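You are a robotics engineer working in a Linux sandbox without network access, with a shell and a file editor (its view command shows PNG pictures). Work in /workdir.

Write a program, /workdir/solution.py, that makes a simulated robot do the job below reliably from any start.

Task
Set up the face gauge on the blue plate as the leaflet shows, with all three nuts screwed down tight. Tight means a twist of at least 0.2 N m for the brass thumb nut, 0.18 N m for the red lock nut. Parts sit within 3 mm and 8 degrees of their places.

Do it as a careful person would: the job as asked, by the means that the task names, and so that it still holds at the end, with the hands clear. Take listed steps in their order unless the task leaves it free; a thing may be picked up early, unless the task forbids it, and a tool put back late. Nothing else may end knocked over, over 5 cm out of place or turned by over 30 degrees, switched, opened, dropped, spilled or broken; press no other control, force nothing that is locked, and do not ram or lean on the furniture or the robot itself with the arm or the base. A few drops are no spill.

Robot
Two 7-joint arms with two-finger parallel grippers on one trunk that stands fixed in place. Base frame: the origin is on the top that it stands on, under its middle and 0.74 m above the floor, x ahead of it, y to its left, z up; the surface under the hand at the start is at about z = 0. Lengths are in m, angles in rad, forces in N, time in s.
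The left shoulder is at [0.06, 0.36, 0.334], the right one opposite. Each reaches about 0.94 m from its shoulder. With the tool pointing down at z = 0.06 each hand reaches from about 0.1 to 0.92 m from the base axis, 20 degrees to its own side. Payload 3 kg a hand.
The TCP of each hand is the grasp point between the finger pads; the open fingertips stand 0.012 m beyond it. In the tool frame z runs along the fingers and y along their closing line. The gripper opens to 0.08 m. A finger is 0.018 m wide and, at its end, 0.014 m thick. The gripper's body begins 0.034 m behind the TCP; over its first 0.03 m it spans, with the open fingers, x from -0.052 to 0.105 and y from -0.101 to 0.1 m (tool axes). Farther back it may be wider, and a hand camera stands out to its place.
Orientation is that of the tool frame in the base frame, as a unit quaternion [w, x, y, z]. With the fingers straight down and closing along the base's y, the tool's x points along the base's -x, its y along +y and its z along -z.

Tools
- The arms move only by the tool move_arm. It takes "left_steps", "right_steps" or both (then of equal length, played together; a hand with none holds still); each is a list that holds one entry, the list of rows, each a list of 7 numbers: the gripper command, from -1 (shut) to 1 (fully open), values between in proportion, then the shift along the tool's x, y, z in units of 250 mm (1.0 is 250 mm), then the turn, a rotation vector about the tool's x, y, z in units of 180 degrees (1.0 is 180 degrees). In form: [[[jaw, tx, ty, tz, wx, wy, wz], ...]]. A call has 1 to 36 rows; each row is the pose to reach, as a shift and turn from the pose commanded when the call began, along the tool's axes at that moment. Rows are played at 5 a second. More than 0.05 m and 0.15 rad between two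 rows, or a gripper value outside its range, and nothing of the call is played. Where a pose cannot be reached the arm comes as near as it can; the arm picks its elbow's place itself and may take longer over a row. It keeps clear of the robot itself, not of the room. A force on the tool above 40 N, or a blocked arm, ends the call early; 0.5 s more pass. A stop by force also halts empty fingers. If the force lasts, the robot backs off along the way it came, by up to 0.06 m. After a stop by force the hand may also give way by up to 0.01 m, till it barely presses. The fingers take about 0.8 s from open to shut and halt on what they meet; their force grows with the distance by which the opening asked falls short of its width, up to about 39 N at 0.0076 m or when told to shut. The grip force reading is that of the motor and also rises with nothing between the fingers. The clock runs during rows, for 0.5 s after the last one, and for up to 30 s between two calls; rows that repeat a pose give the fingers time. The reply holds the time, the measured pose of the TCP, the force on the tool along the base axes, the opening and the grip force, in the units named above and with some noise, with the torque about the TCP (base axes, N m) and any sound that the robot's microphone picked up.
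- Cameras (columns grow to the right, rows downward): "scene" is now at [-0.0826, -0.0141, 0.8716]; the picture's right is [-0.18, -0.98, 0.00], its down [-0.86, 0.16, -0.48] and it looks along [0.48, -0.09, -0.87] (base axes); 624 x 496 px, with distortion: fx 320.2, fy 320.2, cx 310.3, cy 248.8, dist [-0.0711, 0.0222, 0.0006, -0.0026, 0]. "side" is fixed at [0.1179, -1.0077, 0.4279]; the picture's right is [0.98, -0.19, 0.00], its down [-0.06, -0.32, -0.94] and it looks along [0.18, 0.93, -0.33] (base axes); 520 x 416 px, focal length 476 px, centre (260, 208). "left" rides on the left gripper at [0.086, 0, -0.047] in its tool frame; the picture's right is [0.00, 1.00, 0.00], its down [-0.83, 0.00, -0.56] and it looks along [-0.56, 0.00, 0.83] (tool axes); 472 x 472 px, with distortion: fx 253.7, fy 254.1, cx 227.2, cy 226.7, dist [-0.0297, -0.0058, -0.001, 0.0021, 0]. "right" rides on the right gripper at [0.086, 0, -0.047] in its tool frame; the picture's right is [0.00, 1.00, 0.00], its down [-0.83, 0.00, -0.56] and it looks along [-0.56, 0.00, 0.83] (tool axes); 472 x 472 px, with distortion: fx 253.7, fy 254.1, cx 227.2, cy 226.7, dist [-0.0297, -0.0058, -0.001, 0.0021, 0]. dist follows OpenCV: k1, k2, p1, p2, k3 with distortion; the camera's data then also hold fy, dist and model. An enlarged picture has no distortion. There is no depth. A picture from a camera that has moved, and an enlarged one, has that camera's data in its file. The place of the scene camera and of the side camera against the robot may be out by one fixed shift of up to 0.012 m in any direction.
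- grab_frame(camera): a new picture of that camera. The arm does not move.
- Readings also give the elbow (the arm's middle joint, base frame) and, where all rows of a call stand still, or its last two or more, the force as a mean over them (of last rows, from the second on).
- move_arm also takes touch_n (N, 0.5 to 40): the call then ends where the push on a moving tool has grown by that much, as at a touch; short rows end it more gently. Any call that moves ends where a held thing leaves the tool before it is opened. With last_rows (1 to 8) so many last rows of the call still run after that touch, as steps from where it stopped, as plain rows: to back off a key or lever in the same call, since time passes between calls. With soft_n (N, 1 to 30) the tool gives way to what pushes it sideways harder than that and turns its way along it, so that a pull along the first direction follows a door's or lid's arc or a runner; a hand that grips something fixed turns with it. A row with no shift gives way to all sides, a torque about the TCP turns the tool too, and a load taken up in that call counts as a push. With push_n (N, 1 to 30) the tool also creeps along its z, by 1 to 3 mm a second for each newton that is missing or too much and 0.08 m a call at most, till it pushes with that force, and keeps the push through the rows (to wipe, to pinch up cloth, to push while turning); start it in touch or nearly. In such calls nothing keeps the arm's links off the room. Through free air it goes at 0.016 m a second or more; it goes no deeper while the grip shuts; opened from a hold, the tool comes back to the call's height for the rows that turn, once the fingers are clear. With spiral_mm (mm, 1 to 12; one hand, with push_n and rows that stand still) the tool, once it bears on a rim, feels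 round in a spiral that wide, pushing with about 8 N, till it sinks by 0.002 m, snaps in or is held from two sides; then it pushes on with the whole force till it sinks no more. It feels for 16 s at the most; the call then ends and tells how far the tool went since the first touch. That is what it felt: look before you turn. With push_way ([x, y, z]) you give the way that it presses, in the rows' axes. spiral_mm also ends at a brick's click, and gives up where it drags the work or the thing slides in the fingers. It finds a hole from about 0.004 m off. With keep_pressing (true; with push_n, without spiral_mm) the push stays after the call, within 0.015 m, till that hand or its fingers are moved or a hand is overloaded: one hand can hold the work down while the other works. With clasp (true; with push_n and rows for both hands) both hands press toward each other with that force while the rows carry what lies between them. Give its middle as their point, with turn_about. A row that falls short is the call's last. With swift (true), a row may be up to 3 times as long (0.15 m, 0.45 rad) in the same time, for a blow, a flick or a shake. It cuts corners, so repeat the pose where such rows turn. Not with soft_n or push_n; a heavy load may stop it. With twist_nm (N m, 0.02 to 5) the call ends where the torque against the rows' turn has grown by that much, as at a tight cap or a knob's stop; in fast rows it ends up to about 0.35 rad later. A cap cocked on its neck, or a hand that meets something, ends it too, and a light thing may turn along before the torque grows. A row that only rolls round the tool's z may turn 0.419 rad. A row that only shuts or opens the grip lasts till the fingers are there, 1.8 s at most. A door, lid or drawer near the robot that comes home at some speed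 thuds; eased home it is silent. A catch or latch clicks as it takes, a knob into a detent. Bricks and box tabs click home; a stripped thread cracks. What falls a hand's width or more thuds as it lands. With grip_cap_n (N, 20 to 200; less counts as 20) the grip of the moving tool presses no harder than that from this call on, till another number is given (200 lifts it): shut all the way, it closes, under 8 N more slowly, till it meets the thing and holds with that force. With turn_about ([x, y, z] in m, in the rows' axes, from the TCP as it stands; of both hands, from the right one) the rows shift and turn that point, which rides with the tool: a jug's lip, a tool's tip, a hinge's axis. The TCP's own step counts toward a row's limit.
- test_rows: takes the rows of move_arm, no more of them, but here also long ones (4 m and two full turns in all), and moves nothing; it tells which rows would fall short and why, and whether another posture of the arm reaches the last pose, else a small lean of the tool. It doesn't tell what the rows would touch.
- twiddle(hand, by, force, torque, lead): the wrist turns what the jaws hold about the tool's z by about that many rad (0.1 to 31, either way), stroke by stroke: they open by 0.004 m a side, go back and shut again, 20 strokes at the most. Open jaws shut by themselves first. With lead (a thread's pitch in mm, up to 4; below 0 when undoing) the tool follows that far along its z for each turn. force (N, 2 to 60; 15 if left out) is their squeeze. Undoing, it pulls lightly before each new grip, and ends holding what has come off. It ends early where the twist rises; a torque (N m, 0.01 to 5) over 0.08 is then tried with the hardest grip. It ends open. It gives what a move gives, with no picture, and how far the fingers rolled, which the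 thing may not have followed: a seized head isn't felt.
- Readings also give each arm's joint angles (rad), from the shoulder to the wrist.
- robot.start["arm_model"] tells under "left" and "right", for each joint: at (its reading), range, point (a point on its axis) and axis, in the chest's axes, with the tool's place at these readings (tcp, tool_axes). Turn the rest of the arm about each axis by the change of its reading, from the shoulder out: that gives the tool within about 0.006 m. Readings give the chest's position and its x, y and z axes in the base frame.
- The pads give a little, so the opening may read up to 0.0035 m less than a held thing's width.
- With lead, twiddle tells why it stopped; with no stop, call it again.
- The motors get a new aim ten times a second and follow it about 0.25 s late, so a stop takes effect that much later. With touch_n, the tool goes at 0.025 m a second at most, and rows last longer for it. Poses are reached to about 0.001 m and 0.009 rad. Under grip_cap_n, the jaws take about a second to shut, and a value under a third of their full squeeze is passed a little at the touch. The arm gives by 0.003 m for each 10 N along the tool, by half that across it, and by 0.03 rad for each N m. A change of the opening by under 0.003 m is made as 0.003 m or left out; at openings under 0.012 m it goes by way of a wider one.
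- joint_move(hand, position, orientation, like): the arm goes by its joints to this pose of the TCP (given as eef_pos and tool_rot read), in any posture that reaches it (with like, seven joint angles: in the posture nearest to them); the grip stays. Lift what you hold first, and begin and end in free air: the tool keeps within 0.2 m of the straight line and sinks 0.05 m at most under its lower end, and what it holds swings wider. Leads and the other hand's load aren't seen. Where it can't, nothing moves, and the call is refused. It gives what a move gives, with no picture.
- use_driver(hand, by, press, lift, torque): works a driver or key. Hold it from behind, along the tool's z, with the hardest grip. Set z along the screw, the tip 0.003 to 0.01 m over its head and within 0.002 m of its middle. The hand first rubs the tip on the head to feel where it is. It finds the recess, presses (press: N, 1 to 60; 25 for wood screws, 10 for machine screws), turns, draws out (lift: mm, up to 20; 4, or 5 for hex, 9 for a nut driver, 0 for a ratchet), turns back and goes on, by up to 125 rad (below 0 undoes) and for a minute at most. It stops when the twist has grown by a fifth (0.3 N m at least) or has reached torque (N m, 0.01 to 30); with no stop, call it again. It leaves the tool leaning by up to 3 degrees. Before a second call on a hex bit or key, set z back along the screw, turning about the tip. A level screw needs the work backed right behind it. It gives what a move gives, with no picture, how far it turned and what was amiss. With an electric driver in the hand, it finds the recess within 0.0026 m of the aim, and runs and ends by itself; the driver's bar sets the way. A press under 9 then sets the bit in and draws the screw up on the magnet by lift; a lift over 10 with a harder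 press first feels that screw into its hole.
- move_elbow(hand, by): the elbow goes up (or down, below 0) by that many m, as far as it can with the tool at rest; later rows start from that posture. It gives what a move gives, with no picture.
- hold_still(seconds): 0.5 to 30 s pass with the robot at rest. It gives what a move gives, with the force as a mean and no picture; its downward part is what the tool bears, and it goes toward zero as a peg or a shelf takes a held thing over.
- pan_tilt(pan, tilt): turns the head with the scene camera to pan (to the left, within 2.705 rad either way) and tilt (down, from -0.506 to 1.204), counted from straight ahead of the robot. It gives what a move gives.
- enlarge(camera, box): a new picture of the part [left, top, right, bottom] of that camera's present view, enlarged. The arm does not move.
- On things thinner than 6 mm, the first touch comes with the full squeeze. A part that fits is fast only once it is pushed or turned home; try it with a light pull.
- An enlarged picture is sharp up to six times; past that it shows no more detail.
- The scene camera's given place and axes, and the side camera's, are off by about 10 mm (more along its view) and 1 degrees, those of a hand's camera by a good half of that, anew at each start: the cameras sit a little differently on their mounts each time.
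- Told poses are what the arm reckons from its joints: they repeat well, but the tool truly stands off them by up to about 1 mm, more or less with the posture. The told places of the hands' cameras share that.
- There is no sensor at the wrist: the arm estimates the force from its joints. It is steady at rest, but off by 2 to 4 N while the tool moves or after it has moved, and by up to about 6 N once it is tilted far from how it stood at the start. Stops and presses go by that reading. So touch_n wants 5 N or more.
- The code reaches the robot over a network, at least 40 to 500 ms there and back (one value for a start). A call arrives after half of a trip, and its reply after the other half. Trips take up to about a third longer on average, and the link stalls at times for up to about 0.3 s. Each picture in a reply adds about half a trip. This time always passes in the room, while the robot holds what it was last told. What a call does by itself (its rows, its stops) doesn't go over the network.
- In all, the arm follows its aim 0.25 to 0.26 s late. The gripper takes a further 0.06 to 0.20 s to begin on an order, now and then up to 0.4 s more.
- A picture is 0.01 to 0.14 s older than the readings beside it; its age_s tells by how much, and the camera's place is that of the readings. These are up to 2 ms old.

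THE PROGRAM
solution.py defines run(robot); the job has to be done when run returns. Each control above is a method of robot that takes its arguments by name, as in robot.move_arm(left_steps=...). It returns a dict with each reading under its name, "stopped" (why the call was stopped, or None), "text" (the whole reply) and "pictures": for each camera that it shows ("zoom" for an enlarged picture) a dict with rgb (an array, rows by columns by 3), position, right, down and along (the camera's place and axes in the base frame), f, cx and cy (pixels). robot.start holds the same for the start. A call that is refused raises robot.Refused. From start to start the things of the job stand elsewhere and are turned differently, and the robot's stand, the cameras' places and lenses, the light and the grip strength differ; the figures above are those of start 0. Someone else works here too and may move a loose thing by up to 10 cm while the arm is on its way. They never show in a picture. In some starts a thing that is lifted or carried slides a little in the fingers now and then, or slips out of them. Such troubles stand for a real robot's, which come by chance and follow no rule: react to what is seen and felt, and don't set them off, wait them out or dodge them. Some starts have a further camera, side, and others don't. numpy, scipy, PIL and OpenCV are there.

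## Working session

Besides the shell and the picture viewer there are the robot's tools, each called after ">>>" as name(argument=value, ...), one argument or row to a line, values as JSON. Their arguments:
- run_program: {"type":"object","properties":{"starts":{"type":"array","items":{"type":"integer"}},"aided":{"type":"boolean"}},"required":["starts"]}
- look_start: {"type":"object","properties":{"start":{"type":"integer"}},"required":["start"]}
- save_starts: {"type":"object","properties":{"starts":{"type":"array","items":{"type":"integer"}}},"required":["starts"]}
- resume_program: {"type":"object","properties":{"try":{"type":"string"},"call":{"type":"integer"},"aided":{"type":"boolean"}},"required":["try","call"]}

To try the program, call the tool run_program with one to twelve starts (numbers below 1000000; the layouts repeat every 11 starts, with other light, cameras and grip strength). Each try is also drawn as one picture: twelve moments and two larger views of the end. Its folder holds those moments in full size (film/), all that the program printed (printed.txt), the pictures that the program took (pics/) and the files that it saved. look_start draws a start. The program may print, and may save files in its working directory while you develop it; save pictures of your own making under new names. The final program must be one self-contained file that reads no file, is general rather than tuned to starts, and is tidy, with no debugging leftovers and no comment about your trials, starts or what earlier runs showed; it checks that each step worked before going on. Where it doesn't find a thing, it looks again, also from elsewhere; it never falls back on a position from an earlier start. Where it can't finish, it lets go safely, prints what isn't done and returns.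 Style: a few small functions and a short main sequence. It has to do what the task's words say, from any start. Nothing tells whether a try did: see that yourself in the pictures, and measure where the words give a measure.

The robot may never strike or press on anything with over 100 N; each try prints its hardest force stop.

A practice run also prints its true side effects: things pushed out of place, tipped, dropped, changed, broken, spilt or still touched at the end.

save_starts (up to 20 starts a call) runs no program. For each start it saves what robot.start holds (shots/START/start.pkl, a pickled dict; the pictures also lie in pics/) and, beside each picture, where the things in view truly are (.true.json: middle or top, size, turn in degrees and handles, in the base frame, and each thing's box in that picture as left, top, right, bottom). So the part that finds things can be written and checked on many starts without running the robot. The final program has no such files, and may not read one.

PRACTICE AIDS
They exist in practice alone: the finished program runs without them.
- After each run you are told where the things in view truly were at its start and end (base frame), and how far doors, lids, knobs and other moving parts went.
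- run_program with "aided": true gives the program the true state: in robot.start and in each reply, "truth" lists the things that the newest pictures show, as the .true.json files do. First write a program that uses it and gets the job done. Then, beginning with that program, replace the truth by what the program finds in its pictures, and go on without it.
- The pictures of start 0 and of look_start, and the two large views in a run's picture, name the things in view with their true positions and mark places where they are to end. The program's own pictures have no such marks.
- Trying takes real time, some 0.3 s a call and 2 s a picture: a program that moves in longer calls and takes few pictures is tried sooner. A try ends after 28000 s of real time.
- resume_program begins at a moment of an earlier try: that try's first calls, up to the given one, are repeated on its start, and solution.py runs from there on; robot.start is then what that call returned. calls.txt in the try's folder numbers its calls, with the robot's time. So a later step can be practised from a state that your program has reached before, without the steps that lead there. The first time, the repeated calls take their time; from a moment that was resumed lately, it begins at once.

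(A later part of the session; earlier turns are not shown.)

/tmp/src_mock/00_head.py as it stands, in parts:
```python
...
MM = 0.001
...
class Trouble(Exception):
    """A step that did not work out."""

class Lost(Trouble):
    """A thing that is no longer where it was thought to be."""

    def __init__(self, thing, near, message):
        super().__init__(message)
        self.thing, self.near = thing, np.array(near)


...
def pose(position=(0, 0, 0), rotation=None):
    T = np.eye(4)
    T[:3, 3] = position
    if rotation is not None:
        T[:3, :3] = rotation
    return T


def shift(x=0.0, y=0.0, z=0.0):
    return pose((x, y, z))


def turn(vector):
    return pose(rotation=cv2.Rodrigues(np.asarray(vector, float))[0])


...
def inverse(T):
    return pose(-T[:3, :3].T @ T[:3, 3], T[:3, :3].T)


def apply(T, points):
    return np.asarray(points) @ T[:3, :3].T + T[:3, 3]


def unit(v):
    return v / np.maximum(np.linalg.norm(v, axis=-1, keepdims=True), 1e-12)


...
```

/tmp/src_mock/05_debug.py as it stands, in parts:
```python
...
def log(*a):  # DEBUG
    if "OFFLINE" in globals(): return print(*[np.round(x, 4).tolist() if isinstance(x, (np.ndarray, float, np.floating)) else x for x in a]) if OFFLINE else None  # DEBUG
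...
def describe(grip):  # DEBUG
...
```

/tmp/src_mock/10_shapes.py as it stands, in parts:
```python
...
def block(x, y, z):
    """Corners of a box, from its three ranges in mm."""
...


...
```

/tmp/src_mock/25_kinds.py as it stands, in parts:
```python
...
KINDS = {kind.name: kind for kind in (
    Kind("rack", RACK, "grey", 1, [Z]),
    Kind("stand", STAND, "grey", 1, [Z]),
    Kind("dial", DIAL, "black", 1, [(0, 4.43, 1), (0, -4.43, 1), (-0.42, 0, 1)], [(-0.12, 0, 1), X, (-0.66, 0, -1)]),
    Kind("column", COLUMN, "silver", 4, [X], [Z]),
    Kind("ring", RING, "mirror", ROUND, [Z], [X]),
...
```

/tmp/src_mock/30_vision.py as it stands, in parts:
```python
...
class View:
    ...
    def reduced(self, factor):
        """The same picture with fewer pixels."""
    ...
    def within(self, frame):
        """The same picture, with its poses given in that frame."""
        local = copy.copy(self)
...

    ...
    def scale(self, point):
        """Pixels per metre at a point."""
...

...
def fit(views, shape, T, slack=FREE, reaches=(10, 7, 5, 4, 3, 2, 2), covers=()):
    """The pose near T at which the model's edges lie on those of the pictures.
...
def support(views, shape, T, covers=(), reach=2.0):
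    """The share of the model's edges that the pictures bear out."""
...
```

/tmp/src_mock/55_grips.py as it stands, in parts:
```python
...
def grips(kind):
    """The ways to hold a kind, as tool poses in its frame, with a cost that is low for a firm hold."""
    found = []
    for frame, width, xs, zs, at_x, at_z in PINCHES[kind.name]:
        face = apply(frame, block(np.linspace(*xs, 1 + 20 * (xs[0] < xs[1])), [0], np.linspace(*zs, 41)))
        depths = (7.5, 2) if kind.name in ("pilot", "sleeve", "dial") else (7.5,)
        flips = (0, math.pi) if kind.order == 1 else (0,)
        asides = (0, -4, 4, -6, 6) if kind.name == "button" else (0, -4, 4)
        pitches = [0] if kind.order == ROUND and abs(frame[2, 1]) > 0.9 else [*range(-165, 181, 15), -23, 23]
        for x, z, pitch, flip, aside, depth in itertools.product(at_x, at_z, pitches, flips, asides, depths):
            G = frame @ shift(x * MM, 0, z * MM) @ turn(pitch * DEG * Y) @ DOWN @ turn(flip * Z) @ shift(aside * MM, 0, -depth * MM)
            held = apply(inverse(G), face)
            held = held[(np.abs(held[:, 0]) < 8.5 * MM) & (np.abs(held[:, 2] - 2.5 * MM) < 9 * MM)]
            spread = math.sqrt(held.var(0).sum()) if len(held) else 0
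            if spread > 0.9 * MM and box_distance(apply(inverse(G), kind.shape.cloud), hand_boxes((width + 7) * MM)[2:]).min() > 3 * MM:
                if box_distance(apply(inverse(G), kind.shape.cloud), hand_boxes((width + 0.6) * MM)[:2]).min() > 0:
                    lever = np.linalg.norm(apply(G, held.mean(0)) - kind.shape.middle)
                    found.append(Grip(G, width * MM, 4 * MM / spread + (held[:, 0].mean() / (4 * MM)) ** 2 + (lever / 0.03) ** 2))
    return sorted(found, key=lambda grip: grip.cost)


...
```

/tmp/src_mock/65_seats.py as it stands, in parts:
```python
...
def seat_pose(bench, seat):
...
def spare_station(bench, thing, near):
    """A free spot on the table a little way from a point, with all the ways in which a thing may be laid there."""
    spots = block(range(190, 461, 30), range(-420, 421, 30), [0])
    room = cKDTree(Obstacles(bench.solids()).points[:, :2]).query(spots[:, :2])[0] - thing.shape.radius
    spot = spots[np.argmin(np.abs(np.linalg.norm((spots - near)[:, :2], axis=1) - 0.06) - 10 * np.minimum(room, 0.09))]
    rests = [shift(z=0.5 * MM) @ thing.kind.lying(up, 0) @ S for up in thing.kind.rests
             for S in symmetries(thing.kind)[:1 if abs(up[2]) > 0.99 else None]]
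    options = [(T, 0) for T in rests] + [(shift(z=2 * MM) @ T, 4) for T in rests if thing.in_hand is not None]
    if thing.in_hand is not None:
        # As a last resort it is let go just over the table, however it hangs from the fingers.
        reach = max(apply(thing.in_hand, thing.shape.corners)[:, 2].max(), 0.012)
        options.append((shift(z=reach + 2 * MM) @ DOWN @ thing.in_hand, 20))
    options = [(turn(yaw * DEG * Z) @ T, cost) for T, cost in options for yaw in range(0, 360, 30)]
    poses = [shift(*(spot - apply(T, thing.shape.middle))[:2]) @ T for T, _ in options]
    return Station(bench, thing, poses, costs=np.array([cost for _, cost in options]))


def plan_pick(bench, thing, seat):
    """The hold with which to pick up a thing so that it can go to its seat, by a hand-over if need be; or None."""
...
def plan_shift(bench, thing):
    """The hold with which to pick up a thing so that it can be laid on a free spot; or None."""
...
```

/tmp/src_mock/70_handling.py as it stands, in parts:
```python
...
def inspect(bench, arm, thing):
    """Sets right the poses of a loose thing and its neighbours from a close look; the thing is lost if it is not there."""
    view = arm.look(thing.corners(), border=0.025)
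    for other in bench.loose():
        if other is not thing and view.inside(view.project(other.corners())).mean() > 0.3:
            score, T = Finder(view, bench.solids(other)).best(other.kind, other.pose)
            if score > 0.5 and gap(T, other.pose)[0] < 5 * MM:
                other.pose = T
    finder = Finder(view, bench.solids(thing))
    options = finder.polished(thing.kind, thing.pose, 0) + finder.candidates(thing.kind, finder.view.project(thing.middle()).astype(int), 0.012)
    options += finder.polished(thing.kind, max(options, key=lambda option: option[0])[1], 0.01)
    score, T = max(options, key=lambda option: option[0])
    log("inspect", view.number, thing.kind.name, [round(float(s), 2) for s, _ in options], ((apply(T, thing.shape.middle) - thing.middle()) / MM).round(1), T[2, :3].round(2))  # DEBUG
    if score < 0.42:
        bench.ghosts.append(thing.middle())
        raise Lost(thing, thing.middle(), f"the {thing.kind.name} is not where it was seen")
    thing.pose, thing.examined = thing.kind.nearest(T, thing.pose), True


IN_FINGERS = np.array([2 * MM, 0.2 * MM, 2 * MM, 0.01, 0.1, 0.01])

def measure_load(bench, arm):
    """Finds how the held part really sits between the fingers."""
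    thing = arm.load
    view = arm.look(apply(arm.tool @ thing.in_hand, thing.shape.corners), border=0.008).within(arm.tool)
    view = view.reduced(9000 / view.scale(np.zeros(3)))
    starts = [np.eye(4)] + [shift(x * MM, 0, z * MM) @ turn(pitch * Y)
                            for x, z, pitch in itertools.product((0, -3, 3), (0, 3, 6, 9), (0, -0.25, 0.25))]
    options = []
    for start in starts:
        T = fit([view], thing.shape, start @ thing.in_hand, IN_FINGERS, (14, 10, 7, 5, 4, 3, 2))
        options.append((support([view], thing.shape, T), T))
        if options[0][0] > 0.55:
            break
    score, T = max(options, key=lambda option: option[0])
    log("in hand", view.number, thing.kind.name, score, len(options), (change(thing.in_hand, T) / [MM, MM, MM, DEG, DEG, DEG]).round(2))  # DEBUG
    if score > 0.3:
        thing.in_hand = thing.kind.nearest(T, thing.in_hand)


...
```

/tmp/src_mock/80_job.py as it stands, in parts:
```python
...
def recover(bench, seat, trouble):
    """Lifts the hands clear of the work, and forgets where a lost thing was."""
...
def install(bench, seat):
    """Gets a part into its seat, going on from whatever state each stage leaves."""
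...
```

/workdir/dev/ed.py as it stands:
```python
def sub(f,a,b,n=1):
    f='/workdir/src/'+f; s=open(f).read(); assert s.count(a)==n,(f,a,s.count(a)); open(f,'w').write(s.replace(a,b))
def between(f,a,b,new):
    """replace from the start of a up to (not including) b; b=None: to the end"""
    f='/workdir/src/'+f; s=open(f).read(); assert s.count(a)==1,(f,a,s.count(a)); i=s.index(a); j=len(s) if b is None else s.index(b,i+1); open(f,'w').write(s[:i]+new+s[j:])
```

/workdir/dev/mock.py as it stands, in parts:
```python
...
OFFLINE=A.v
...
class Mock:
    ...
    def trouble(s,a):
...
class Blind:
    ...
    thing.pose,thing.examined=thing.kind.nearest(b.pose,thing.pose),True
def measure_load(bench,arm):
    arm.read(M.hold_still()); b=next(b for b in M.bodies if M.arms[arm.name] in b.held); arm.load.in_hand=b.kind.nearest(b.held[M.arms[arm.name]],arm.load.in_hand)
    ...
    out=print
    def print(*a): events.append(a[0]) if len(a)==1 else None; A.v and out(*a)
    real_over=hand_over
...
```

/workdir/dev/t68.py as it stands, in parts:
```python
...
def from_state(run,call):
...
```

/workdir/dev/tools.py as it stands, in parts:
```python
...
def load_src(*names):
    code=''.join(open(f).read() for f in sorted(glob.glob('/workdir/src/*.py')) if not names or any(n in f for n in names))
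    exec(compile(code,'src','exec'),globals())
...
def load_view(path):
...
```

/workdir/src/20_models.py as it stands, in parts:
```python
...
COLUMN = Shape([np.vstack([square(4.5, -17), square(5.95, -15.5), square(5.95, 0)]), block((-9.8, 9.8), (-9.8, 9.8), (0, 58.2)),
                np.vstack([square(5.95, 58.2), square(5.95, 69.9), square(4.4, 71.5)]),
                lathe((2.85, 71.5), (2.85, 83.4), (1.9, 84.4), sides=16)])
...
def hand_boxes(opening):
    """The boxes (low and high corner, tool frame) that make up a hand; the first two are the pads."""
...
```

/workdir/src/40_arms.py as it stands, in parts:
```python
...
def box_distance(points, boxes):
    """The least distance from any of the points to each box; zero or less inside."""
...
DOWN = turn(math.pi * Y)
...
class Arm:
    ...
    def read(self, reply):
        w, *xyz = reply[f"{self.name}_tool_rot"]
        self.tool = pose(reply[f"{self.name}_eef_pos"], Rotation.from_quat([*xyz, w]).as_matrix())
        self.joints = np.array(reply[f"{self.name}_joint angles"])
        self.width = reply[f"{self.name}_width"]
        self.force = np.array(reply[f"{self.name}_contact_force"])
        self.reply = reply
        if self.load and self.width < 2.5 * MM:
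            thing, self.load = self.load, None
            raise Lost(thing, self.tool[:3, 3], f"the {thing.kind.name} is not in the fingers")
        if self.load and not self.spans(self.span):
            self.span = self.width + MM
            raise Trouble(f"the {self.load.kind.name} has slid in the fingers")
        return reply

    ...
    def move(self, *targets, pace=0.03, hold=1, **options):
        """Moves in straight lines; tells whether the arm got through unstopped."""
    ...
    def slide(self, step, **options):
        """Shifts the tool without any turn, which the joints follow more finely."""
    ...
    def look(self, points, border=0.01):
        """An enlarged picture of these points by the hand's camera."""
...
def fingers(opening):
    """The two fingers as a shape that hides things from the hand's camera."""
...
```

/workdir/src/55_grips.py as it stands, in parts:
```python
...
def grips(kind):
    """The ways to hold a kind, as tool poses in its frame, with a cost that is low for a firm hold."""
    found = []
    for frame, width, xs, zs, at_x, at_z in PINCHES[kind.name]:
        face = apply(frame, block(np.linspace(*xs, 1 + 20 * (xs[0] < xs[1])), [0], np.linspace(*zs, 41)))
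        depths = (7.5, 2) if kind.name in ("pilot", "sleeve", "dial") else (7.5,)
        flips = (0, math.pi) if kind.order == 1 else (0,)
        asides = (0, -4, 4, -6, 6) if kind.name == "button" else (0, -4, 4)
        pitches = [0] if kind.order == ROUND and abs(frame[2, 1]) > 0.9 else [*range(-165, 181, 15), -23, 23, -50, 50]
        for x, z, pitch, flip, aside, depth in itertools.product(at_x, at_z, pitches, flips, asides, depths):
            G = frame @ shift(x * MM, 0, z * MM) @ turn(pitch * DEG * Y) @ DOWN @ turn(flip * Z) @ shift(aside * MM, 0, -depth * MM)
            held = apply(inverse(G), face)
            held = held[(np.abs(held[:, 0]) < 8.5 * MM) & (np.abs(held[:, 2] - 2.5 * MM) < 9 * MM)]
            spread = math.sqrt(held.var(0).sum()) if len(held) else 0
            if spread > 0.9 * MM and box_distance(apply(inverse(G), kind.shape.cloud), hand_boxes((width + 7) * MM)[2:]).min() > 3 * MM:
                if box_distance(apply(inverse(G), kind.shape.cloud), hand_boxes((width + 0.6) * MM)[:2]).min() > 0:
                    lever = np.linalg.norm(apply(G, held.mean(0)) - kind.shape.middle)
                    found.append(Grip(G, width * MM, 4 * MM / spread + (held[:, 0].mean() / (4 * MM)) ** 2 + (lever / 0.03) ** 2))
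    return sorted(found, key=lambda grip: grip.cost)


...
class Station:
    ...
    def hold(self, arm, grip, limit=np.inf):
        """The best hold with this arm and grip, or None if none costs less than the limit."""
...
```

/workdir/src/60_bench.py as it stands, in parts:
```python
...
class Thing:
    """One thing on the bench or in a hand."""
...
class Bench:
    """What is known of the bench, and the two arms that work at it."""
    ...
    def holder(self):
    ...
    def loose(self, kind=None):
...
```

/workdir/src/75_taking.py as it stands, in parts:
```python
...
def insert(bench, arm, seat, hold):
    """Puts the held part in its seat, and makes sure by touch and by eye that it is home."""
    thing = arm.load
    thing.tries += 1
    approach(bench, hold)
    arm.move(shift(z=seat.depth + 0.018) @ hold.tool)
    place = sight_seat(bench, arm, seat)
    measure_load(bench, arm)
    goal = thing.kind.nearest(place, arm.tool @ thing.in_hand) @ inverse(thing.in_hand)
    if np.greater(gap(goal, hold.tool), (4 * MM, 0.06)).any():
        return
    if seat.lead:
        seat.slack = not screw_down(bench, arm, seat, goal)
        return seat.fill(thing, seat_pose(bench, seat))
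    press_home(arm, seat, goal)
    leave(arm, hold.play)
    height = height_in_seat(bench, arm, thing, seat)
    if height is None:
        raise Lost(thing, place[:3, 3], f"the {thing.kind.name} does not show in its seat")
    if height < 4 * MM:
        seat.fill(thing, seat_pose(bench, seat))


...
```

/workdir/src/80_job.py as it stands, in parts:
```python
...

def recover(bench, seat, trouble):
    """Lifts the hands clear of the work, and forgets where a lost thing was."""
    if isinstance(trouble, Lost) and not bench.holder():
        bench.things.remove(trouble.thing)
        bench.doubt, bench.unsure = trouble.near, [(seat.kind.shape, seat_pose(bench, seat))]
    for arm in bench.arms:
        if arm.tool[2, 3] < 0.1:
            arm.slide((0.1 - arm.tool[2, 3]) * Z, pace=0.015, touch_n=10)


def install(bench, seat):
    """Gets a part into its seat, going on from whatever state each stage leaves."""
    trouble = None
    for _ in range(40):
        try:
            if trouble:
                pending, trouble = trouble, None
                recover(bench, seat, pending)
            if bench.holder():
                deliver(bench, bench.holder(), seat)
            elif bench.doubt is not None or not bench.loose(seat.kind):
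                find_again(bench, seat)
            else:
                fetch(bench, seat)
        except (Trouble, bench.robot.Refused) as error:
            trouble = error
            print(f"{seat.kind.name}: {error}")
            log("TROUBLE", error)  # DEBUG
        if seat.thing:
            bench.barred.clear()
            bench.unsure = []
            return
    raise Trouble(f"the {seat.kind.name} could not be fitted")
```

```bash
cd /workdir && export OMP_NUM_THREADS=1; python - <<'E'
exec(open('/workdir/dev/ed.py').read())
sub('55_grips.py','[*range(-165, 181, 15), -23, 23, -50, 50]','[*range(-165, 181, 15), -23, 23]')
between('70_handling.py','def measure_load(bench, arm):','    score, T = max(options, key=lambda option: option[0])\n    log("in hand"','''def measure_load(arm, slid=0.009):
    """Finds how the held part really sits between the fingers, in which it may have slid that far."""
    thing, fall = arm.load, -arm.tool[2, :3] * [1, 0, 1]
    points = apply(arm.tool @ thing.in_hand, thing.shape.corners)
    view = arm.look([points, points - (slid - 0.009) * Z], border=0.008).within(arm.tool)
    view = view.reduced(9000 / view.scale(np.zeros(3)))
    starts = [np.eye(4)] + [pose(down * unit(fall) + np.cross(unit(fall), aside * MM * Y)) @ turn(pitch * Y)
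                            for down, aside, pitch in itertools.product(np.arange(0, slid + MM, 3 * MM), (0, -3, 3), (0, -0.25, 0.25))]
    options = []
    for start in starts:
        T = fit([view], thing.shape, start @ thing.in_hand, IN_FINGERS, (14, 10, 7, 5, 4, 3, 2))
        options.append((support([view], thing.shape, T), T))
        if options[0][0] > 0.55 and slid < 0.01:
            break
''')
E
sed -n '/^def measure_load/,/^NEARLY/p' src/70_handling.py
```

```text
def measure_load(arm, slid=0.009):
    """Finds how the held part really sits between the fingers, in which it may have slid that far."""
    thing, fall = arm.load, -arm.tool[2, :3] * [1, 0, 1]
    points = apply(arm.tool @ thing.in_hand, thing.shape.corners)
    view = arm.look([points, points - (slid - 0.009) * Z], border=0.008).within(arm.tool)
    view = view.reduced(9000 / view.scale(np.zeros(3)))
    starts = [np.eye(4)] + [pose(down * unit(fall) + np.cross(unit(fall), aside * MM * Y)) @ turn(pitch * Y)
                            for down, aside, pitch in itertools.product(np.arange(0, slid + MM, 3 * MM), (0, -3, 3), (0, -0.25, 0.25))]
    options = []
    for start in starts:
        T = fit([view], thing.shape, start @ thing.in_hand, IN_FINGERS, (14, 10, 7, 5, 4, 3, 2))
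        options.append((support([view], thing.shape, T), T))
        if options[0][0] > 0.55 and slid < 0.01:
            break
    score, T = max(options, key=lambda option: option[0])
    log("in hand", view.number, thing.kind.name, score, len(options), (change(thing.in_hand, T) / [MM, MM, MM, DEG, DEG, DEG]).round(2))  # DEBUG
    if score > 0.3:
        thing.in_hand = thing.kind.nearest(T, thing.in_hand)


NEARLY = np.array([MM, MM, 0.5 * MM, 0.002, 0.002, 0.004])
```

```bash
cd /workdir && export OMP_NUM_THREADS=1; python - <<'E'
exec(open('/workdir/dev/ed.py').read())
between('70_handling.py','def measure_load(arm, slid=0.009):','    score, T = max(options, key=lambda option: option[0])\n    log("in hand"','''def measure_load(arm, slid=0.0):
    """Finds how the held part really sits between the fingers; it may have slid a little, and by so much more."""
    thing, fall = arm.load, unit(0.2 * Z - arm.tool[2, :3] * [1, 0, 1])
    points = apply(arm.tool @ thing.in_hand, thing.shape.corners)
    view = arm.look([points, points - slid * Z], border=0.008).within(arm.tool)
    view = view.reduced(9000 / view.scale(np.zeros(3)))
    options = []
    for down, aside, pitch in itertools.product(np.arange(0, 0.01 + slid, 3 * MM), (0, -3 * MM, 3 * MM), (0, -0.25, 0.25)):
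        start = pose(down * fall + aside * np.cross(fall, Y)) @ turn(pitch * Y) @ thing.in_hand
        T = fit([view], thing.shape, start, IN_FINGERS, (14, 10, 7, 5, 4, 3, 2))
        options.append((support([view], thing.shape, T), T))
        if options[0][0] > 0.55 and not slid:
            break
''')
import re,glob
for f in glob.glob('/workdir/src/*.py'):
    s=open(f).read(); t=s.replace('measure_load(bench, ','measure_load(')
    if t!=s: open(f,'w').write(t)
s=open('/workdir/dev/mock.py').read().replace('def measure_load(bench,arm):','def measure_load(arm,slid=0):').replace("events.append(a[0])","events.append(str(a[0]))"); open('/workdir/dev/mock.py','w').write(s)
sub('00_head.py','''class Lost(Trouble):''','''class Slid(Trouble):
    """A thing that the fingers now hold by another part of it."""


class Lost(Trouble):''')
sub('40_arms.py','raise Trouble(f"the {self.load.kind.name} has slid in the fingers")','raise Slid(f"the {self.load.kind.name} has slid in the fingers")')
between('80_job.py','def recover(bench, seat, trouble):','def install(','''def recover(bench, seat, trouble):
    """Forgets where a lost thing was, looks at one that has slid, and lifts the hands and their load clear of the work."""
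    if isinstance(trouble, Lost) and not bench.holder():
        bench.things.remove(trouble.thing)
        bench.doubt, bench.unsure = trouble.near, [(seat.kind.shape, seat_pose(bench, seat))]
    for arm in bench.arms:
        if arm.load and isinstance(trouble, Slid):
            measure_load(arm, slid=0.018)
        lowest = apply(arm.tool @ arm.load.in_hand, arm.load.shape.corners)[:, 2].min() if arm.load else np.inf
        rise = max(0.1 - arm.tool[2, 3], 0.06 - lowest)
        if rise > MM:
            arm.slide(rise * Z, pace=0.015, touch_n=10)


''')
sub('75_taking.py','''    arm.move(shift(z=seat.depth + 0.018) @ hold.tool)
''','''    arm.move(shift(z=seat.depth + 0.018) @ hold.tool, touch_n=12)
''')
E
cat > dev/t69.py <<'E'
exec(open('/workdir/dev/t68.py').read().split("if __name__")[0]); OFFLINE=True
v=load_view('runs/026_start220/view_077.pkl'); raw=pickle.load(open('runs/026_start220/view_077.pkl','rb'))
b=Bench.__new__(Bench)
class A: pass
a=A(); a.tool=raw['tool']; th=Thing(KINDS['column'],np.eye(4)); th.in_hand=inverse(shift(z=0.0555)@DOWN); a.load=th
v.covers=[(fingers(0.0115),a.tool)]; v.number=77; a.look=lambda *k,**kw:v
t=time.time(); measure_load(a,0.018); print(time.time()-t, apply(a.tool@th.in_hand,COLUMN.middle))
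b,seats=from_state('runs/026_start223',237); th=b.loose(KINDS['ring'])[0]; seat=seats[4]
h=plan_pick(b,th,seat) or print('shift') or plan_shift(b,th); print(h.arm.name,describe(h.grip),h.cost)
E
python dev/t69.py; grep -n "def load_view" -A8 dev/tools.py
```

```text
in hand 77 column 0.6499 90 [-1.86, 0.24, 9.31, 0.15, 2.39, 0.28]
1.13222074508667 [0.3715744  0.10010757 0.16475257]
direct 19.9567
relay (np.float64(19.956684479720348),)
left tcp [-18.9, 0.0, 15.9] z [0.39, 0.0, -0.92] x [-0.9, 0.0, -0.4] w 50 c 7.4 4.5386437954210646
43:def load_view(path):
44-    d=pickle.load(open(path,'rb')); v=View.__new__(View)
45-    v.camera=d['camera']; v.rgb=cv2.imdecode(d['png'],1); v.f=d['f']; v.centre=d['centre']; v.told=d['told']; v.pose=d['pose']; v.tool=d['tool']
46-    v.size=np.array(v.rgb.shape[1::-1]); v.covers=[]; v.balls=[]; v.number=int(path[-7:-4]); v.width=d.get('width')
47-    return v
48:def load_views(run):
49-    d=glob.glob(f'/workdir/runs/{run:03d}_*')[0]
50-    return {v.number:v for v in map(load_view,sorted(glob.glob(d+'/view_*.pkl')))}
51:def load_views(run,start=None):
52-    d=glob.glob(f'/workdir/runs/{run:03d}_start{"*" if start is None else start}')[0]
53-    return {v.number:v for v in map(load_view,sorted(glob.glob(d+'/view_*.pkl')))}
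```

```bash
cd /workdir && export OMP_NUM_THREADS=1; python - <<'E'
exec(open('/workdir/dev/ed.py').read())
sub('70_handling.py','''        options.append((support([view], thing.shape, T), T))
        if options[0][0] > 0.55 and not slid:''','''        too_wide = slid and box_distance(apply(T, thing.shape.cloud), hand_boxes(arm.span + 3 * MM)[:2]).min() < 0
        options.append((support([view], thing.shape, T) - too_wide, T))
        if options[0][0] > 0.55 and not slid:''')
E
sed -i 's/a.load=th$/a.load=th; a.span=0.0125/; /from_state(.runs/d; /^h=plan_pick/d' dev/t69.py; python dev/t69.py
```

```text
in hand 77 column 0.6424 90 [-2.73, 0.2, 20.86, 0.13, -1.46, 0.42]
1.284590482711792 [0.3729818  0.10015394 0.15322243]
```

```bash
cd /workdir && export OMP_NUM_THREADS=1; (nohup python -u dev/mock.py -t 1 -s 1 2 9 10 3 > /tmp/mock_a.txt 2>&1 &); python -u dev/mock.py -v -t 1 -s 1 1 > /tmp/mock_b.txt 2>&1; grep -n -B12 -A14 "MOCK short" /tmp/mock_b.txt | cut -c1-200 | head -90; tail -3 /tmp/mock_b.txt | cut -c1-600
```

```text
33-direct 1.9645
34-hold ring [0.1331, -0.0805, 0.0076] left tcp [-0.0, 0.0, 14.0] z [0.0, 0.0, -1.0] x [-1.0, 0.0, -0.0] w 52 c 1.1 0.5486 0.008
35-in None [-0.0, 0.0, 0.0, 0.0, -0.0, 0.0]
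36-closed left 50.8584 of 52.1 0 [0, 0, 0]
37-deliver 0.0667 tcp [-0.0, 0.0, 14.0] z [-0.0, -0.0, -1.0] x [0.0, 1.0, -0.0] w 52 c 0.0
38-lowered False [0.0, -0.0, -0.3] [0, 0, 0]
39-direct 3.5586
40-hold sleeve [0.2123, -0.2676, 0.0136] left tcp [-0.0, 0.0, 21.0] z [0.0, 0.0, -1.0] x [-1.0, 0.0, -0.0] w 18 c 0.8 0.5734 0.008
41-in None [-0.0, 0.0, 0.0, 0.0, -0.0, 0.0]
42-closed left 16.8386 of 18.04 0 [0, 0, 0]
43-deliver 1.535 tcp [0.0, -0.0, 21.0] z [-0.0, -0.0, -1.0] x [0.7, 0.7, -0.0] w 18 c 0.0
44-lowered False [0.0, 0.0, -0.3] [0, 0, 0]
45:MOCK short left [0.295, 0.04, 0.093]
46-direct 3.2328
47-hold sleeve [0.3982, -0.3404, 0.0136] left tcp [-0.0, 0.0, 21.0] z [0.0, 0.0, -1.0] x [-1.0, 0.0, -0.0] w 18 c 0.8 0.2367 0.008
48-in None [0.0, -0.0, -0.0, 0.0, -0.0, 0.0]
49-closed left 16.8596 of 18.04 0 [0, 0, 0]
50-deliver 1.6129 tcp [0.0, -0.0, 21.0] z [-0.0, -0.0, -1.0] x [0.5, 0.9, -0.0] w 18 c 0.0
51-lowered False [0.0, 0.0, -0.3] [0, 0, 0]
52-direct None
53-relay None
54-direct 1.1557
55-hold clamp [0.3724, -0.2385, 0.0055] left tcp [-0.0, 0.0, 13.5] z [0.0, 0.0, -1.0] x [-1.0, 0.0, -0.0] w 22 c 0.7 0.3399 0.008
56-in None [0.0, 0.0, -0.0, 0.0, 0.0, -0.0]
57-closed left 20.5 of 21.7 0 [0, 0, 0]
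58-deliver 0.2289 tcp [0.0, 0.0, 13.5] z [0.0, 0.0, -1.0] x [-1.0, 0.0, -0.0] w 22 c 0.0
59-lowered False [0.0, 0.0, -0.3] [0, 0, 0]
60:MOCK short left [0.295, 0.04, 0.103]
61-direct None
62-relay None
63-direct None
64-relay None
65-shift aside clamp
66-hold clamp [0.1169, 0.0822, 0.0055] left tcp [1.0, -0.0, 13.5] z [0.0, 0.0, -1.0] x [-0.0, 1.0, 0.0] w 60 c 1.1 2.0979 0.008
67-in None [0.0, 0.0, -0.0, -0.0, 0.0, -0.0]
68-closed left 58.5 of 59.7 0 [0, 0, 0]
69-lowered False [0.0, 0.0, -0.3] [0, 0, 0]
70-MOCK laid clamp [0.25, 0.42, 0.006] 0.2
71:MOCK short left [0.25, 0.42, 0.064]
72-direct 9.5786
73-hold clamp [0.25, 0.42, 0.0055] left tcp [15.8, 0.0, 15.5] z [-0.5, 0.0, -0.87] x [-0.9, 0.0, 0.5] w 22 c 1.2 6.0115 0.008
74-in None [0.0, 0.0, -0.0, 0.0, 0.0, 0.0]
75-closed left 20.5 of 21.7 0 [0, 0, 0]
76-MOCK HAND HIT left [0.257, 0.407, 0.055] -13.8
77:MOCK short left [0.257, 0.407, 0.055]
78-deliver 2.6317 tcp [15.8, 0.0, 15.5] z [-0.5, -0.0, -0.87] x [-0.9, -0.0, 0.5] w 22 c 0.0
79-MOCK HAND HIT left [0.261, 0.407, 0.054] -6.4
80-lowered False [0.0, -0.0, -0.3] [0, 0, 0]
81-direct 2.331
82-hold brass nut [0.1993, -0.0551, 0.0075] right tcp [-0.0, 0.0, 16.5] z [0.0, 0.0, -1.0] x [-1.0, 0.0, -0.0] w 26 c 1.5 0.6587 0.008
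83-in None [0.0, -0.0, 0.0, 0.0, 0.0, 0.0]
84-closed right 25.0233 of 26.2 0 [0, 0, 0]
85-deliver 0.0646 tcp [0.0, -0.0, 16.5] z [0.0, 0.0, -1.0] x [-0.7, -0.7, -0.0] w 26 c 0.0
86-lowered False [0.0, 0.0, -0.3] [0, 0, 0]
87-twiddle [0.295, 0.04, 0.0766] [0, 0, 0] 0.0307 0.039 ['every row']
88-nip from 0.0307 [0, 0, 0] 0 None
89-nip to 0.0307 [0, 0, 0] ['every row'] None
90-direct 2.628
91-hold brass nut [0.3653, -0.4186, 0.0075] right tcp [-0.0, 0.0, 16.5] z [0.0, 0.0, -1.0] x [-1.0, 0.0, -0.0] w 26 c 1.5 0.9146 0.008
L1 s1 OK 146 s [2, 7, 19, 7, 11, 7, 6, 7, 6, 16, 14, 11, 2, 14, 17] {'move': 197, 'joint': 91, 'head': 1} 
    ['button: the button is not in the fingers'] 
    ['slip button [0.377 0.136 0.012] [0. 0. 1.] *1', 'short left [0.295 0.04  0.093] *2', 'laid clamp [0.25  0.42  0.006] 0.2 *1', 'short left [0.25  0.42  0.064] *1', 'HAND HIT left [0.257 0.407 0.055] -13.8 *1', 'short left [0.257 0.407 0.055] *1', 'HAND HIT left [0.261 0.407 0.054] -6.4 *1']
```

```bash
cd /workdir && export OMP_NUM_THREADS=1; python - <<'E'
exec(open('/workdir/dev/ed.py').read())
sub('65_seats.py','''    spots = block(range(190, 461, 30), range(-420, 421, 30), [0])
''','''    spots = block(range(190, 461, 30), range(-420, 421, 30), [0])
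    spots = spots[np.min([np.linalg.norm(spots - arm.foot[:3, 3], axis=1) for arm in bench.arms], 0) > 0.27]
''')
E
grep -v "] check \|] found " runs/026_start224/log.txt | cut -c1-210 | grep -B12 -A26 "cannot come"; echo; grep -v "] check \|] found " runs/026_start228/log.txt | cut -c1-210 | grep -B8 -A16 "did not close"
```

```text
[ 264| 62] seated 17 0.8246 [-0.15, 0.04, 0.3, -0.09, -0.11, -0.01] t 170.9
[ 264| 62] STATE button 102
[ 265| 62] direct None
[ 266| 63] relay (np.float64(8.303793913319593), 'tcp [0.0, -0.0, 13.5] z [-0.0, 0.0, -1.0] x [1.0, -0.0, -0.0] w 12 c 1.6')
[ 266| 63] hold button [0.3398, 0.1084, 0.006] right tcp [-7.5, 0.0, -9.5] z [1.0, 0.0, 0.0] x [0.0, 0.0, -1.0] w 8 c 2.3 2.3358 0.008
[ 275| 64] inspect 18 button [0.68, 0.45, 0.31, 0.34, 0.36, 0.67] [0.1, 0.0, 0.0] [1.0, -0.0, 0.0]
[ 279| 65] in None [-0.44, -0.29, -0.34, -0.08, -0.24, -0.18]
[ 281| 65] closed right 7.0 of 7.9 26.7 [1.7, 1.1, -0.4]
[ 284| 65] deliver None tcp [7.2, -0.4, -9.8] z [-1.0, 0.0, -0.0] x [0.0, -0.0, -1.0] w 8 c 0.0
[ 286| 65] in hand 19 button 0.7499 1 [1.26, 0.54, -0.88, 0.0, 0.33, 0.29]
[ 287| 66] hand over tcp [6.2, 0.2, -8.6] z [-1.0, 0.0, 0.0] x [-0.0, 0.0, -1.0] w 8 c 0.0 tcp [-0.0, 0.0, 13.5] z [0.0, 0.0, -1.0] x [-1.0, 0.0, -0.0] w 12 c 1.6
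[ 304| 71] in hand 20 button 0.6925 1 [0.39, 0.04, -0.1, 0.0, 0.39, 0.05]
[ 304| 71] TROUBLE the other hand cannot come to the part
[ 304| 71] deliver None tcp [6.1, 0.2, -8.2] z [-1.0, 0.0, 0.01] x [-0.0, 0.0, -1.0] w 8 c 0.0
[ 306| 71] in hand 21 button 0.6968 1 [0.14, 0.01, -0.07, -0.0, 0.13, -0.01]
[ 309| 72] hand over tcp [6.0, 0.2, -8.1] z [-1.0, 0.0, 0.01] x [-0.0, 0.0, -1.0] w 8 c 0.0 tcp [-0.0, 0.0, 15.5] z [0.0, 0.0, -1.0] x [-1.0, 0.0, -0.0] w 12 c 2.0
[ 324| 77] in hand 22 button 0.7014 1 [-0.01, 0.01, 0.01, -0.0, -0.03, -0.01]
[ 329| 77] offered 23 0.6736 [-0.18, 0.78, 0.87, 0.07, 0.07, -0.02]
[ 336| 78] in None [-0.15, 0.2, 0.4, -0.02, 0.04, -0.01]
[ 337| 78] closed left 10.9 of 12.06 26.1 [0.6, 2.2, 1.6]
[ 345| 78] deliver 0.4442 tcp [-0.2, -0.1, 15.9] z [-0.0, -0.0, -1.0] x [-1.0, 0.0, 0.0] w 12 c 0.0
[ 355| 78] plate 24 0.77 [-0.24, -0.1, -0.16, 0.02, 0.07, 0.01]
[ 358| 78] in hand 25 button 0.7598 1 [1.2, 0.22, -1.13, -0.06, 0.92, -0.0]
[ 364| 78] lowered True [0.35, -0.66, 0.38] [0.8, 0.4, 1.4]
[ 369| 79] plate 26 0.7723 [-0.67, -0.18, -0.2, 0.04, 0.09, 0.02]
[ 371| 79] seated 27 0.8378 [0.14, -0.15, 0.5, 0.13, -0.01, -0.02] t 258.2
[ 371| 79] STATE button 158
[ 381| 87] direct 1.3178
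[ 381| 87] hold pilot [0.4633, 0.0792, 0.0246] left tcp [-0.0, 0.0, 29.5] z [0.0, 0.0, -1.0] x [-1.0, 0.0, -0.0] w 24 c 1.2 0.023 0.008
[ 391| 88] inspect 28 pilot [0.85, 0.85, 0.36, 0.38, 0.85] [0.1, 0.4, -0.0] [-0.0, -0.0, 1.0]
[ 396| 89] in None [-0.11, 0.11, 0.1, 0.14, 0.08, -0.27]
[ 397| 89] closed left 24.2 of 24.46 25.6 [0.6, 2.2, 2.4]
[ 401| 90] deliver 0.0534 tcp [-0.1, 0.1, 29.6] z [-0.0, 0.0, -1.0] x [0.9, -0.5, -0.0] w 24 c 0.0
[ 403| 90] left jump short None [-0.9, 0.3, 0.2, 0.1, -0.0, -0.0] [0.89, 0.05, 0.12, 2.6, -0.02, 0.49, -3.18] [0.71, 0.05, 0.29, 2.61, -0.03, 0.49, -3.16] []
[ 407| 90] plate 29 0.7833 [-0.39, 0.16, -0.22, 0.04, 0.03, -0.01]
[ 410| 90] in hand 30 pilot 0.831 1 [0.14, 0.13, 0.16, 0.17, -0.12, -0.04]
[ 416| 90] lowered False [0.36, -0.24, 0.1] [0.6, 1.4, 1.9]
[ 421| 90] plate 31 0.7238 [-0.75, 0.15, -0.11, 0.02, 0.07, 0.01]
[ 423| 91] seated 32 0.8031 [0.21, 0.17, 0.55, 0.0, 0.16, 0.12] t 301.1

[ 539| 88] plate 46 0.765 [-0.21, 0.09, -0.17, 0.01, -0.05, -0.0]
[ 542| 88] seated 47 0.7696 [0.41, 0.01, -0.67, 0.12, -0.04, -0.19] t 446.4
[ 542| 88] STATE clamp 293
[ 542| 88] direct 2.1503
[ 542| 88] hold clamp [0.2452, -0.2322, 0.0055] left tcp [-0.0, 0.0, 13.5] z [0.0, 0.0, -1.0] x [-1.0, 0.0, -0.0] w 22 c 0.7 0.9235 0.008
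[ 554| 90] inspect 48 clamp [0.83, 0.83, 0.71, 0.71, 0.29, 0.27, 0.82] [0.2, -0.2, -0.0] [0.0, 0.0, 1.0]
[ 559| 90] in None [-0.31, -0.46, 0.11, -0.09, 0.35, -0.02]
[ 560| 90] closed left 0.0 of 21.7 20.6 [0.4, -0.1, -1.6]
[ 563| 90] TROUBLE the fingers did not close on the clamp
[ 570| 93] direct 13.4189
[ 570| 93] hold clamp [0.1957, -0.3089, 0.0055] right tcp [6.5, 0.0, 17.1] z [-0.71, 0.0, -0.71] x [-0.7, 0.0, 0.7] w 22 c 2.4 5.8514 0.008
[ 586| 95] inspect 50 clamp [0.85, 0.75, 0.85, 0.75, 0.41, 0.4, 0.84] [-0.1, -0.2, -0.0] [0.0, 0.0, 1.0]
[ 594| 95] in None [-0.58, -0.26, -0.1, 0.15, 0.13, -0.07]
[ 596| 95] closed right 21.8 of 21.7 25.8 [-1.7, 0.8, -1.2]
[ 600| 95] deliver 4.3408 tcp [6.2, 0.4, 17.0] z [-0.71, 0.01, -0.71] x [-0.7, -0.0, 0.7] w 22 c 0.0
[ 608| 95] plate 51 0.7559 [0.01, -0.36, -0.13, -0.0, 0.01, -0.06]
[ 611| 95] in hand 52 clamp 0.8433 1 [0.15, 0.51, 0.26, 0.38, -0.31, 0.36]
[ 621| 95] lowered False [-0.63, 0.17, -0.22] [0.3, -1.8, -2.0]
[ 626| 95] plate 53 0.7852 [-0.28, -0.14, -0.1, 0.02, -0.04, 0.04]
[ 629| 96] seated 54 0.8192 [-0.42, 0.19, -0.21, -0.18, -0.18, -0.1] t 531.5
[ 629| 96] STATE clamp 346
[ 636|103] direct 2.0456
[ 636|103] hold brass nut [0.3554, -0.2522, 0.0075] left tcp [-0.0, 0.0, 16.5] z [0.0, 0.0, -1.0] x [-1.0, 0.0, -0.0] w 26 c 1.5 0.3207 0.008
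[ 653|105] inspect 55 brass nut [0.84, 0.82, 0.48, 0.35, 0.83] [0.7, -0.4, -0.0] [-0.0, 0.0, 1.0]
[ 660|106] in None [-0.24, 0.25, -0.59, 0.32, 0.04, -0.04]
```

```bash
cd /workdir && for s in 224 228; do grep -h "twiddle\|nip \|seated\|spiral\|lowered True" runs/026_start$s/log.txt | cut -c1-250 | sed 's/the wrist rose to the torque asked for/.../' | tail -32; echo; done
```

```text
[ 264| 62] seated 17 0.8246 [-0.15, 0.04, 0.3, -0.09, -0.11, -0.01] t 170.9
[ 364| 78] lowered True [0.35, -0.66, 0.38] [0.8, 0.4, 1.4]
[ 371| 79] seated 27 0.8378 [0.14, -0.15, 0.5, 0.13, -0.01, -0.02] t 258.2
[ 423| 91] seated 32 0.8031 [0.21, 0.17, 0.55, 0.0, 0.16, 0.12] t 301.1
[ 467| 97] seated 37 0.8855 [-0.01, -0.19, -0.23, 0.19, 0.19, -0.27] t 344.1
[ 547|115] seated 42 0.8276 [0.15, 0.3, 0.27, -0.33, 0.09, -0.05] t 404.0
[ 604|122] seated 47 0.8394 [0.46, 0.21, 0.24, -0.2, -0.01, 0.15] t 449.6
[ 654|127] seated 52 0.7876 [-0.16, 0.11, -0.16, 0.26, -0.08, 0.06] t 493.1
[ 747|135] seated 60 0.819 [-0.36, 0.17, -0.78, -0.09, -0.24, -0.08] t 575.9
[ 807|149] lowered True [0.16, -0.06, 7.7] [-0.4, -0.4, -0.1]
[ 870|149] twiddle [0.295, 0.0399, 0.0799] [0.0, 2.0, -1.3] 2.061 0.0398 ['fingers rolled: 18.151', 'strokes: 7']
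[ 943|149] twiddle [0.2951, 0.0398, 0.0792] [0.1, 1.4, 0.5] 2.077 0.0387 ['fingers rolled: 15.708', 'strokes: 6']
[ 983|149] twiddle [0.2951, 0.0401, 0.0762] [-0.8, 1.0, -0.9] -0.524 0.039 ['fingers rolled: 4.084', 'strokes: 4', 'stopped: the twist at ...']
[ 988|149] nip from -1.051 [-0.06, 0.21, -0.05] 26.0 [('str', 90.0), ('str', -90.0), ('squ', -92.0), ('bra', -13.0), ('bra', 78.0), ('red', 54.0)]
[ 992|149] nip to -0.984 [-0.09, 0.12, -0.04] ['stopped in row 3 (right hand): the torque grew by the amount asked; the commanded pose is now the measured one'] [('str', 90.0), ('str', -90.0), ('squ', -92.0), ('bra', -13.0), ('bra', 78.0), ('red', 54
[1000|149] seated 65 0.8202 [-0.13, -0.15, 0.18, -0.03, -0.09, 0.04] t 803.4
[1062|162] lowered True [0.35, -0.09, 7.39] [1.2, 1.3, 1.4]
[1131|162] twiddle [0.295, -0.0599, 0.0804] [0.1, 1.1, 0.7] -3.348 0.0387 ['fingers rolled: 19.722', 'strokes: 7']
[1204|162] twiddle [0.2944, -0.0606, 0.0777] [0.3, 1.6, 0.9] -3.314 0.0387 ['fingers rolled: 15.708', 'strokes: 6']
[1235|162] twiddle [0.2944, -0.06, 0.0763] [0.8, 1.2, 0.2] -1.833 0.039 ['fingers rolled: 2.339', 'strokes: 3', 'stopped: the twist at ...']
[1240|162] nip from -1.309 [-0.01, 0.14, -0.03] 26.0 [('str', 90.0), ('str', -90.0), ('squ', -92.0), ('bra', -13.0), ('bra', 120.0), ('red', 54.0)]
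[1245|162] nip to -1.398 [-0.06, 0.22, -0.06] ['stopped in row 3 (left hand): the torque grew by the amount asked; the commanded pose is now the measured one'] [('str', 90.0), ('str', -90.0), ('squ', -92.0), ('bra', -13.0), ('bra', 118.0), ('red', 54
[1252|162] seated 70 0.8625 [0.01, -0.18, -0.25, 0.12, -0.1, 0.05] t 1017.0
[1306|168] seated 75 0.8249 [0.02, -0.21, 1.01, 0.68, -0.05, 0.0] t 1065.1
[1503|251] seated 85 0.8037 [-0.02, 0.05, 0.13, -0.25, -0.33, -0.64] t 1200.8
[1570|270] lowered True [0.61, -0.29, 5.68] [0.5, 0.1, 0.8]
[1655|270] twiddle [0.3714, -0.0101, 0.1134] [0.7, 1.8, 0.1] -3.442 0.0382 ['fingers rolled: 19.722', 'strokes: 7']
[1732|270] twiddle [0.3698, -0.0093, 0.1117] [0.2, 1.3, 1.5] -3.52 0.0382 ['fingers rolled: 15.882', 'strokes: 6']
[1763|270] twiddle [0.3696, -0.0099, 0.1108] [0.6, 2.5, 1.0] -2.339 0.038 ['fingers rolled: 2.251', 'strokes: 3', 'stopped: the twist at ...']
[1768|270] nip from -1.808 [0.08, 0.1, -0.02] 25.9 [('str', 90.0), ('str', -90.0), ('squ', -89.0), ('bra', -13.0), ('bra', 118.0), ('red', 111.0)]
[1775|270] nip to -2.344 [0.07, 0.15, 0.01] [] [('str', 90.0), ('str', -90.0), ('squ', -92.0), ('bra', -13.0), ('bra', 118.0), ('red', 103.0)]
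[1783|271] seated 92 0.8135 [-0.12, 0.14, -0.16, -0.16, -0.11, -0.32] t 1427.2

[ 264| 45] lowered True [0.39, -0.49, 0.77] [-0.4, 1.6, -0.9]
[ 271| 45] seated 22 0.8372 [0.16, 0.15, 0.58, 0.02, -0.01, -0.01] t 210.7
[ 335| 59] seated 27 0.8696 [-0.15, -0.21, 0.64, 0.05, 0.1, 0.08] t 265.0
[ 382| 65] seated 32 0.8618 [-0.28, -0.24, -0.25, 0.14, 0.08, 0.09] t 308.8
[ 441| 76] seated 37 0.8529 [0.31, 0.11, 0.83, 0.25, 0.12, 0.13] t 359.9
[ 489| 84] seated 42 0.8644 [0.03, 0.08, 0.7, 0.14, 0.04, 0.04] t 402.8
[ 542| 88] seated 47 0.7696 [0.41, 0.01, -0.67, 0.12, -0.04, -0.19] t 446.4
[ 629| 96] seated 54 0.8192 [-0.42, 0.19, -0.21, -0.18, -0.18, -0.1] t 531.5
[ 690|110] lowered True [-0.15, -0.18, 7.47] [0.8, 0.1, 0.3]
[ 750|110] twiddle [0.2949, -0.0095, 0.0799] [-2.0, 1.1, -1.6] -3.407 0.0394 ['fingers rolled: 19.722', 'strokes: 7']
[ 815|110] twiddle [0.295, -0.0098, 0.0791] [-2.0, -2.1, -2.0] -3.367 0.0399 ['fingers rolled: 15.708', 'strokes: 6']
[ 845|110] twiddle [0.2952, -0.01, 0.0767] [-1.2, -1.4, -1.6] -2.161 0.0389 ['fingers rolled: 2.374', 'strokes: 3', 'stopped: the twist at ...']
[ 850|110] nip from -1.639 [-0.4, 0.09, 0.03] 25.5 [('str', 90.0), ('str', -90.0), ('squ', -101.0), ('bra', -168.0), ('bra', -149.0), ('red', -27.0)]
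[ 854|110] nip to -1.773 [-0.15, 0.04, 0.16] ['stopped in row 5 (left hand): the torque grew by the amount asked; the commanded pose is now the measured one'] [('str', 89.0), ('str', -90.0), ('squ', -101.0), ('bra', -170.0), ('bra', -149.0), ('red', 
[ 862|110] seated 59 0.8456 [-0.11, -0.18, -0.1, 0.13, -0.19, 0.1] t 750.7
[ 915|120] lowered True [0.3, -0.13, 7.61] [-1.4, -0.5, -1.6]
[ 970|120] twiddle [0.2951, -0.1097, 0.0804] [-2.5, -1.4, -2.4] -3.402 0.0394 ['fingers rolled: 19.548', 'strokes: 7']
[1037|120] twiddle [0.2952, -0.1095, 0.078] [-1.5, -0.3, -2.1] -3.375 0.0398 ['fingers rolled: 15.708', 'strokes: 6']
[1107|120] twiddle [0.2954, -0.1102, 0.0771] [-1.0, -1.1, -1.6] 0.531 0.0389 ['fingers rolled: 4.433', 'strokes: 7', 'stopped: the twist at ...']
[1113|120] nip from 1.065 [-0.18, 0.01, 0.17] 25.8 [('str', 89.0), ('str', -91.0), ('squ', -101.0), ('bra', -170.0), ('bra', -29.0), ('red', -27.0)]
[1122|120] nip to 0.539 [-0.1, 0.2, 0.21] [] [('str', 89.0), ('str', -91.0), ('squ', -101.0), ('bra', -170.0), ('bra', -32.0), ('red', -27.0)]
[1130|120] seated 64 0.8073 [0.22, 0.06, -0.09, 0.03, 0.18, 0.06] t 996.7
[1184|126] seated 69 0.7882 [0.2, 0.04, 1.18, 0.65, -0.19, 0.3] t 1047.2
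[1360|205] lowered True [-0.4, 0.17, 0.06] [0.3, 0.7, -0.3]
[1433|211] seated 79 0.7617 [-0.13, 0.05, 0.24, 0.72, -0.18, -0.11] t 1221.4
[1492|226] lowered True [0.12, 0.05, 6.11] [0.2, 0.5, -0.9]
[1568|226] twiddle [0.3724, -0.0586, 0.1136] [-0.5, 0.7, -2.0] -3.487 0.0382 ['fingers rolled: 19.897', 'strokes: 7']
[1652|226] twiddle [0.3717, -0.0585, 0.1114] [0.9, 0.0, -1.5] -3.452 0.0377 ['fingers rolled: 15.708', 'strokes: 6']
[1682|226] twiddle [0.371, -0.0587, 0.1107] [-1.0, 0.3, -1.2] -2.101 0.0379 ['fingers rolled: 2.356', 'strokes: 3', 'stopped: the twist at ...']
[1688|226] nip from -1.566 [-0.25, 0.0, 0.04] 25.4 [('str', 89.0), ('str', -91.0), ('squ', -90.0), ('bra', -170.0), ('bra', -32.0), ('red', -30.0)]
[1692|226] nip to -1.651 [-0.31, 0.11, 0.1] ['stopped in row 4 (left hand): the torque grew by the amount asked; the commanded pose is now the measured one'] [('str', 89.0), ('str', -91.0), ('squ', -90.0), ('bra', -170.0), ('bra', -32.0), ('red', -33
[1700|227] seated 86 0.8138 [-0.67, -0.23, -0.07, 0.05, -0.34, -0.12] t 1442.2
```

```bash
cd /workdir && export OMP_NUM_THREADS=1; sleep 420; cat /tmp/mock_a.txt | cut -c1-900
```

```text
L2 s1 OK 204 s [3, 7, 9, 37, 18, 19, 9, 8, 6, 11, 14, 14, 17, 14, 19] {'move': 209, 'joint': 83, 'head': 2} 
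    ['ring: the ring is not in the fingers', 'column: the column is not in the fingers', 'hand-over column'] 
    ['slip ring [ 0.295 -0.07   0.008] [0. 0. 1.] *1', 'laid clamp [ 0.4   -0.15   0.006] 0.2 *1', 'slip column [0.4   0.218 0.01 ] [1. 0. 0.] *1']
L9 s1 OK 260 s [2, 12, 7, 30, 24, 9, 23, 8, 3, 3, 12, 11, 3, 97, 14] {'move': 225, 'joint': 121, 'head': 2} 
    ['button: the button is not in the fingers', 'hand-over button', 'pilot: the pilot is not where it was seen', 'hand-over pilot', 'sleeve: the sleeve is not in the fingers', 'dial: the dial is not in the fingers'] 
    ['moved pilot [0.142 0.188 0.012] *1', 'slip button [0.187 0.09  0.012] [ 0.  0. -1.] *1', 'slip sleeve [0.268 0.158 0.014] [0. 0. 1.] *1', 'short left [ 0.245 -0.01   0.161] *1', 'slip dial [0.391 0.08  0.015] [ 0.  -1.   0.2] *1', 'laid dial [0.46  0.42  0.015] 0.2 *1']
L10 s1 OK 128 s [2, 4, 6, 6, 12, 4, 7, 15, 5, 6, 12, 24, 3, 7, 14] {'move': 217, 'joint': 89, 'head': 1} 
    ['sleeve: the sleeve is not in the fingers', 'clamp: the clamp is not in the fingers', 'hand-over clamp', 'dial: the dial is not in the fingers'] 
    ['short left [0.295 0.04  0.093] *1', 'slip sleeve [ 0.23  -0.061  0.014] [0. 0. 1.] *1', 'slip clamp [0.212 0.073 0.006] [ 0.  0. -1.] *1', 'laid brass nut [ 0.19  -0.24   0.008] 0.2 *1', 'slip dial [ 0.261 -0.163  0.015] [ 0.  -1.   0.2] *1']
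```

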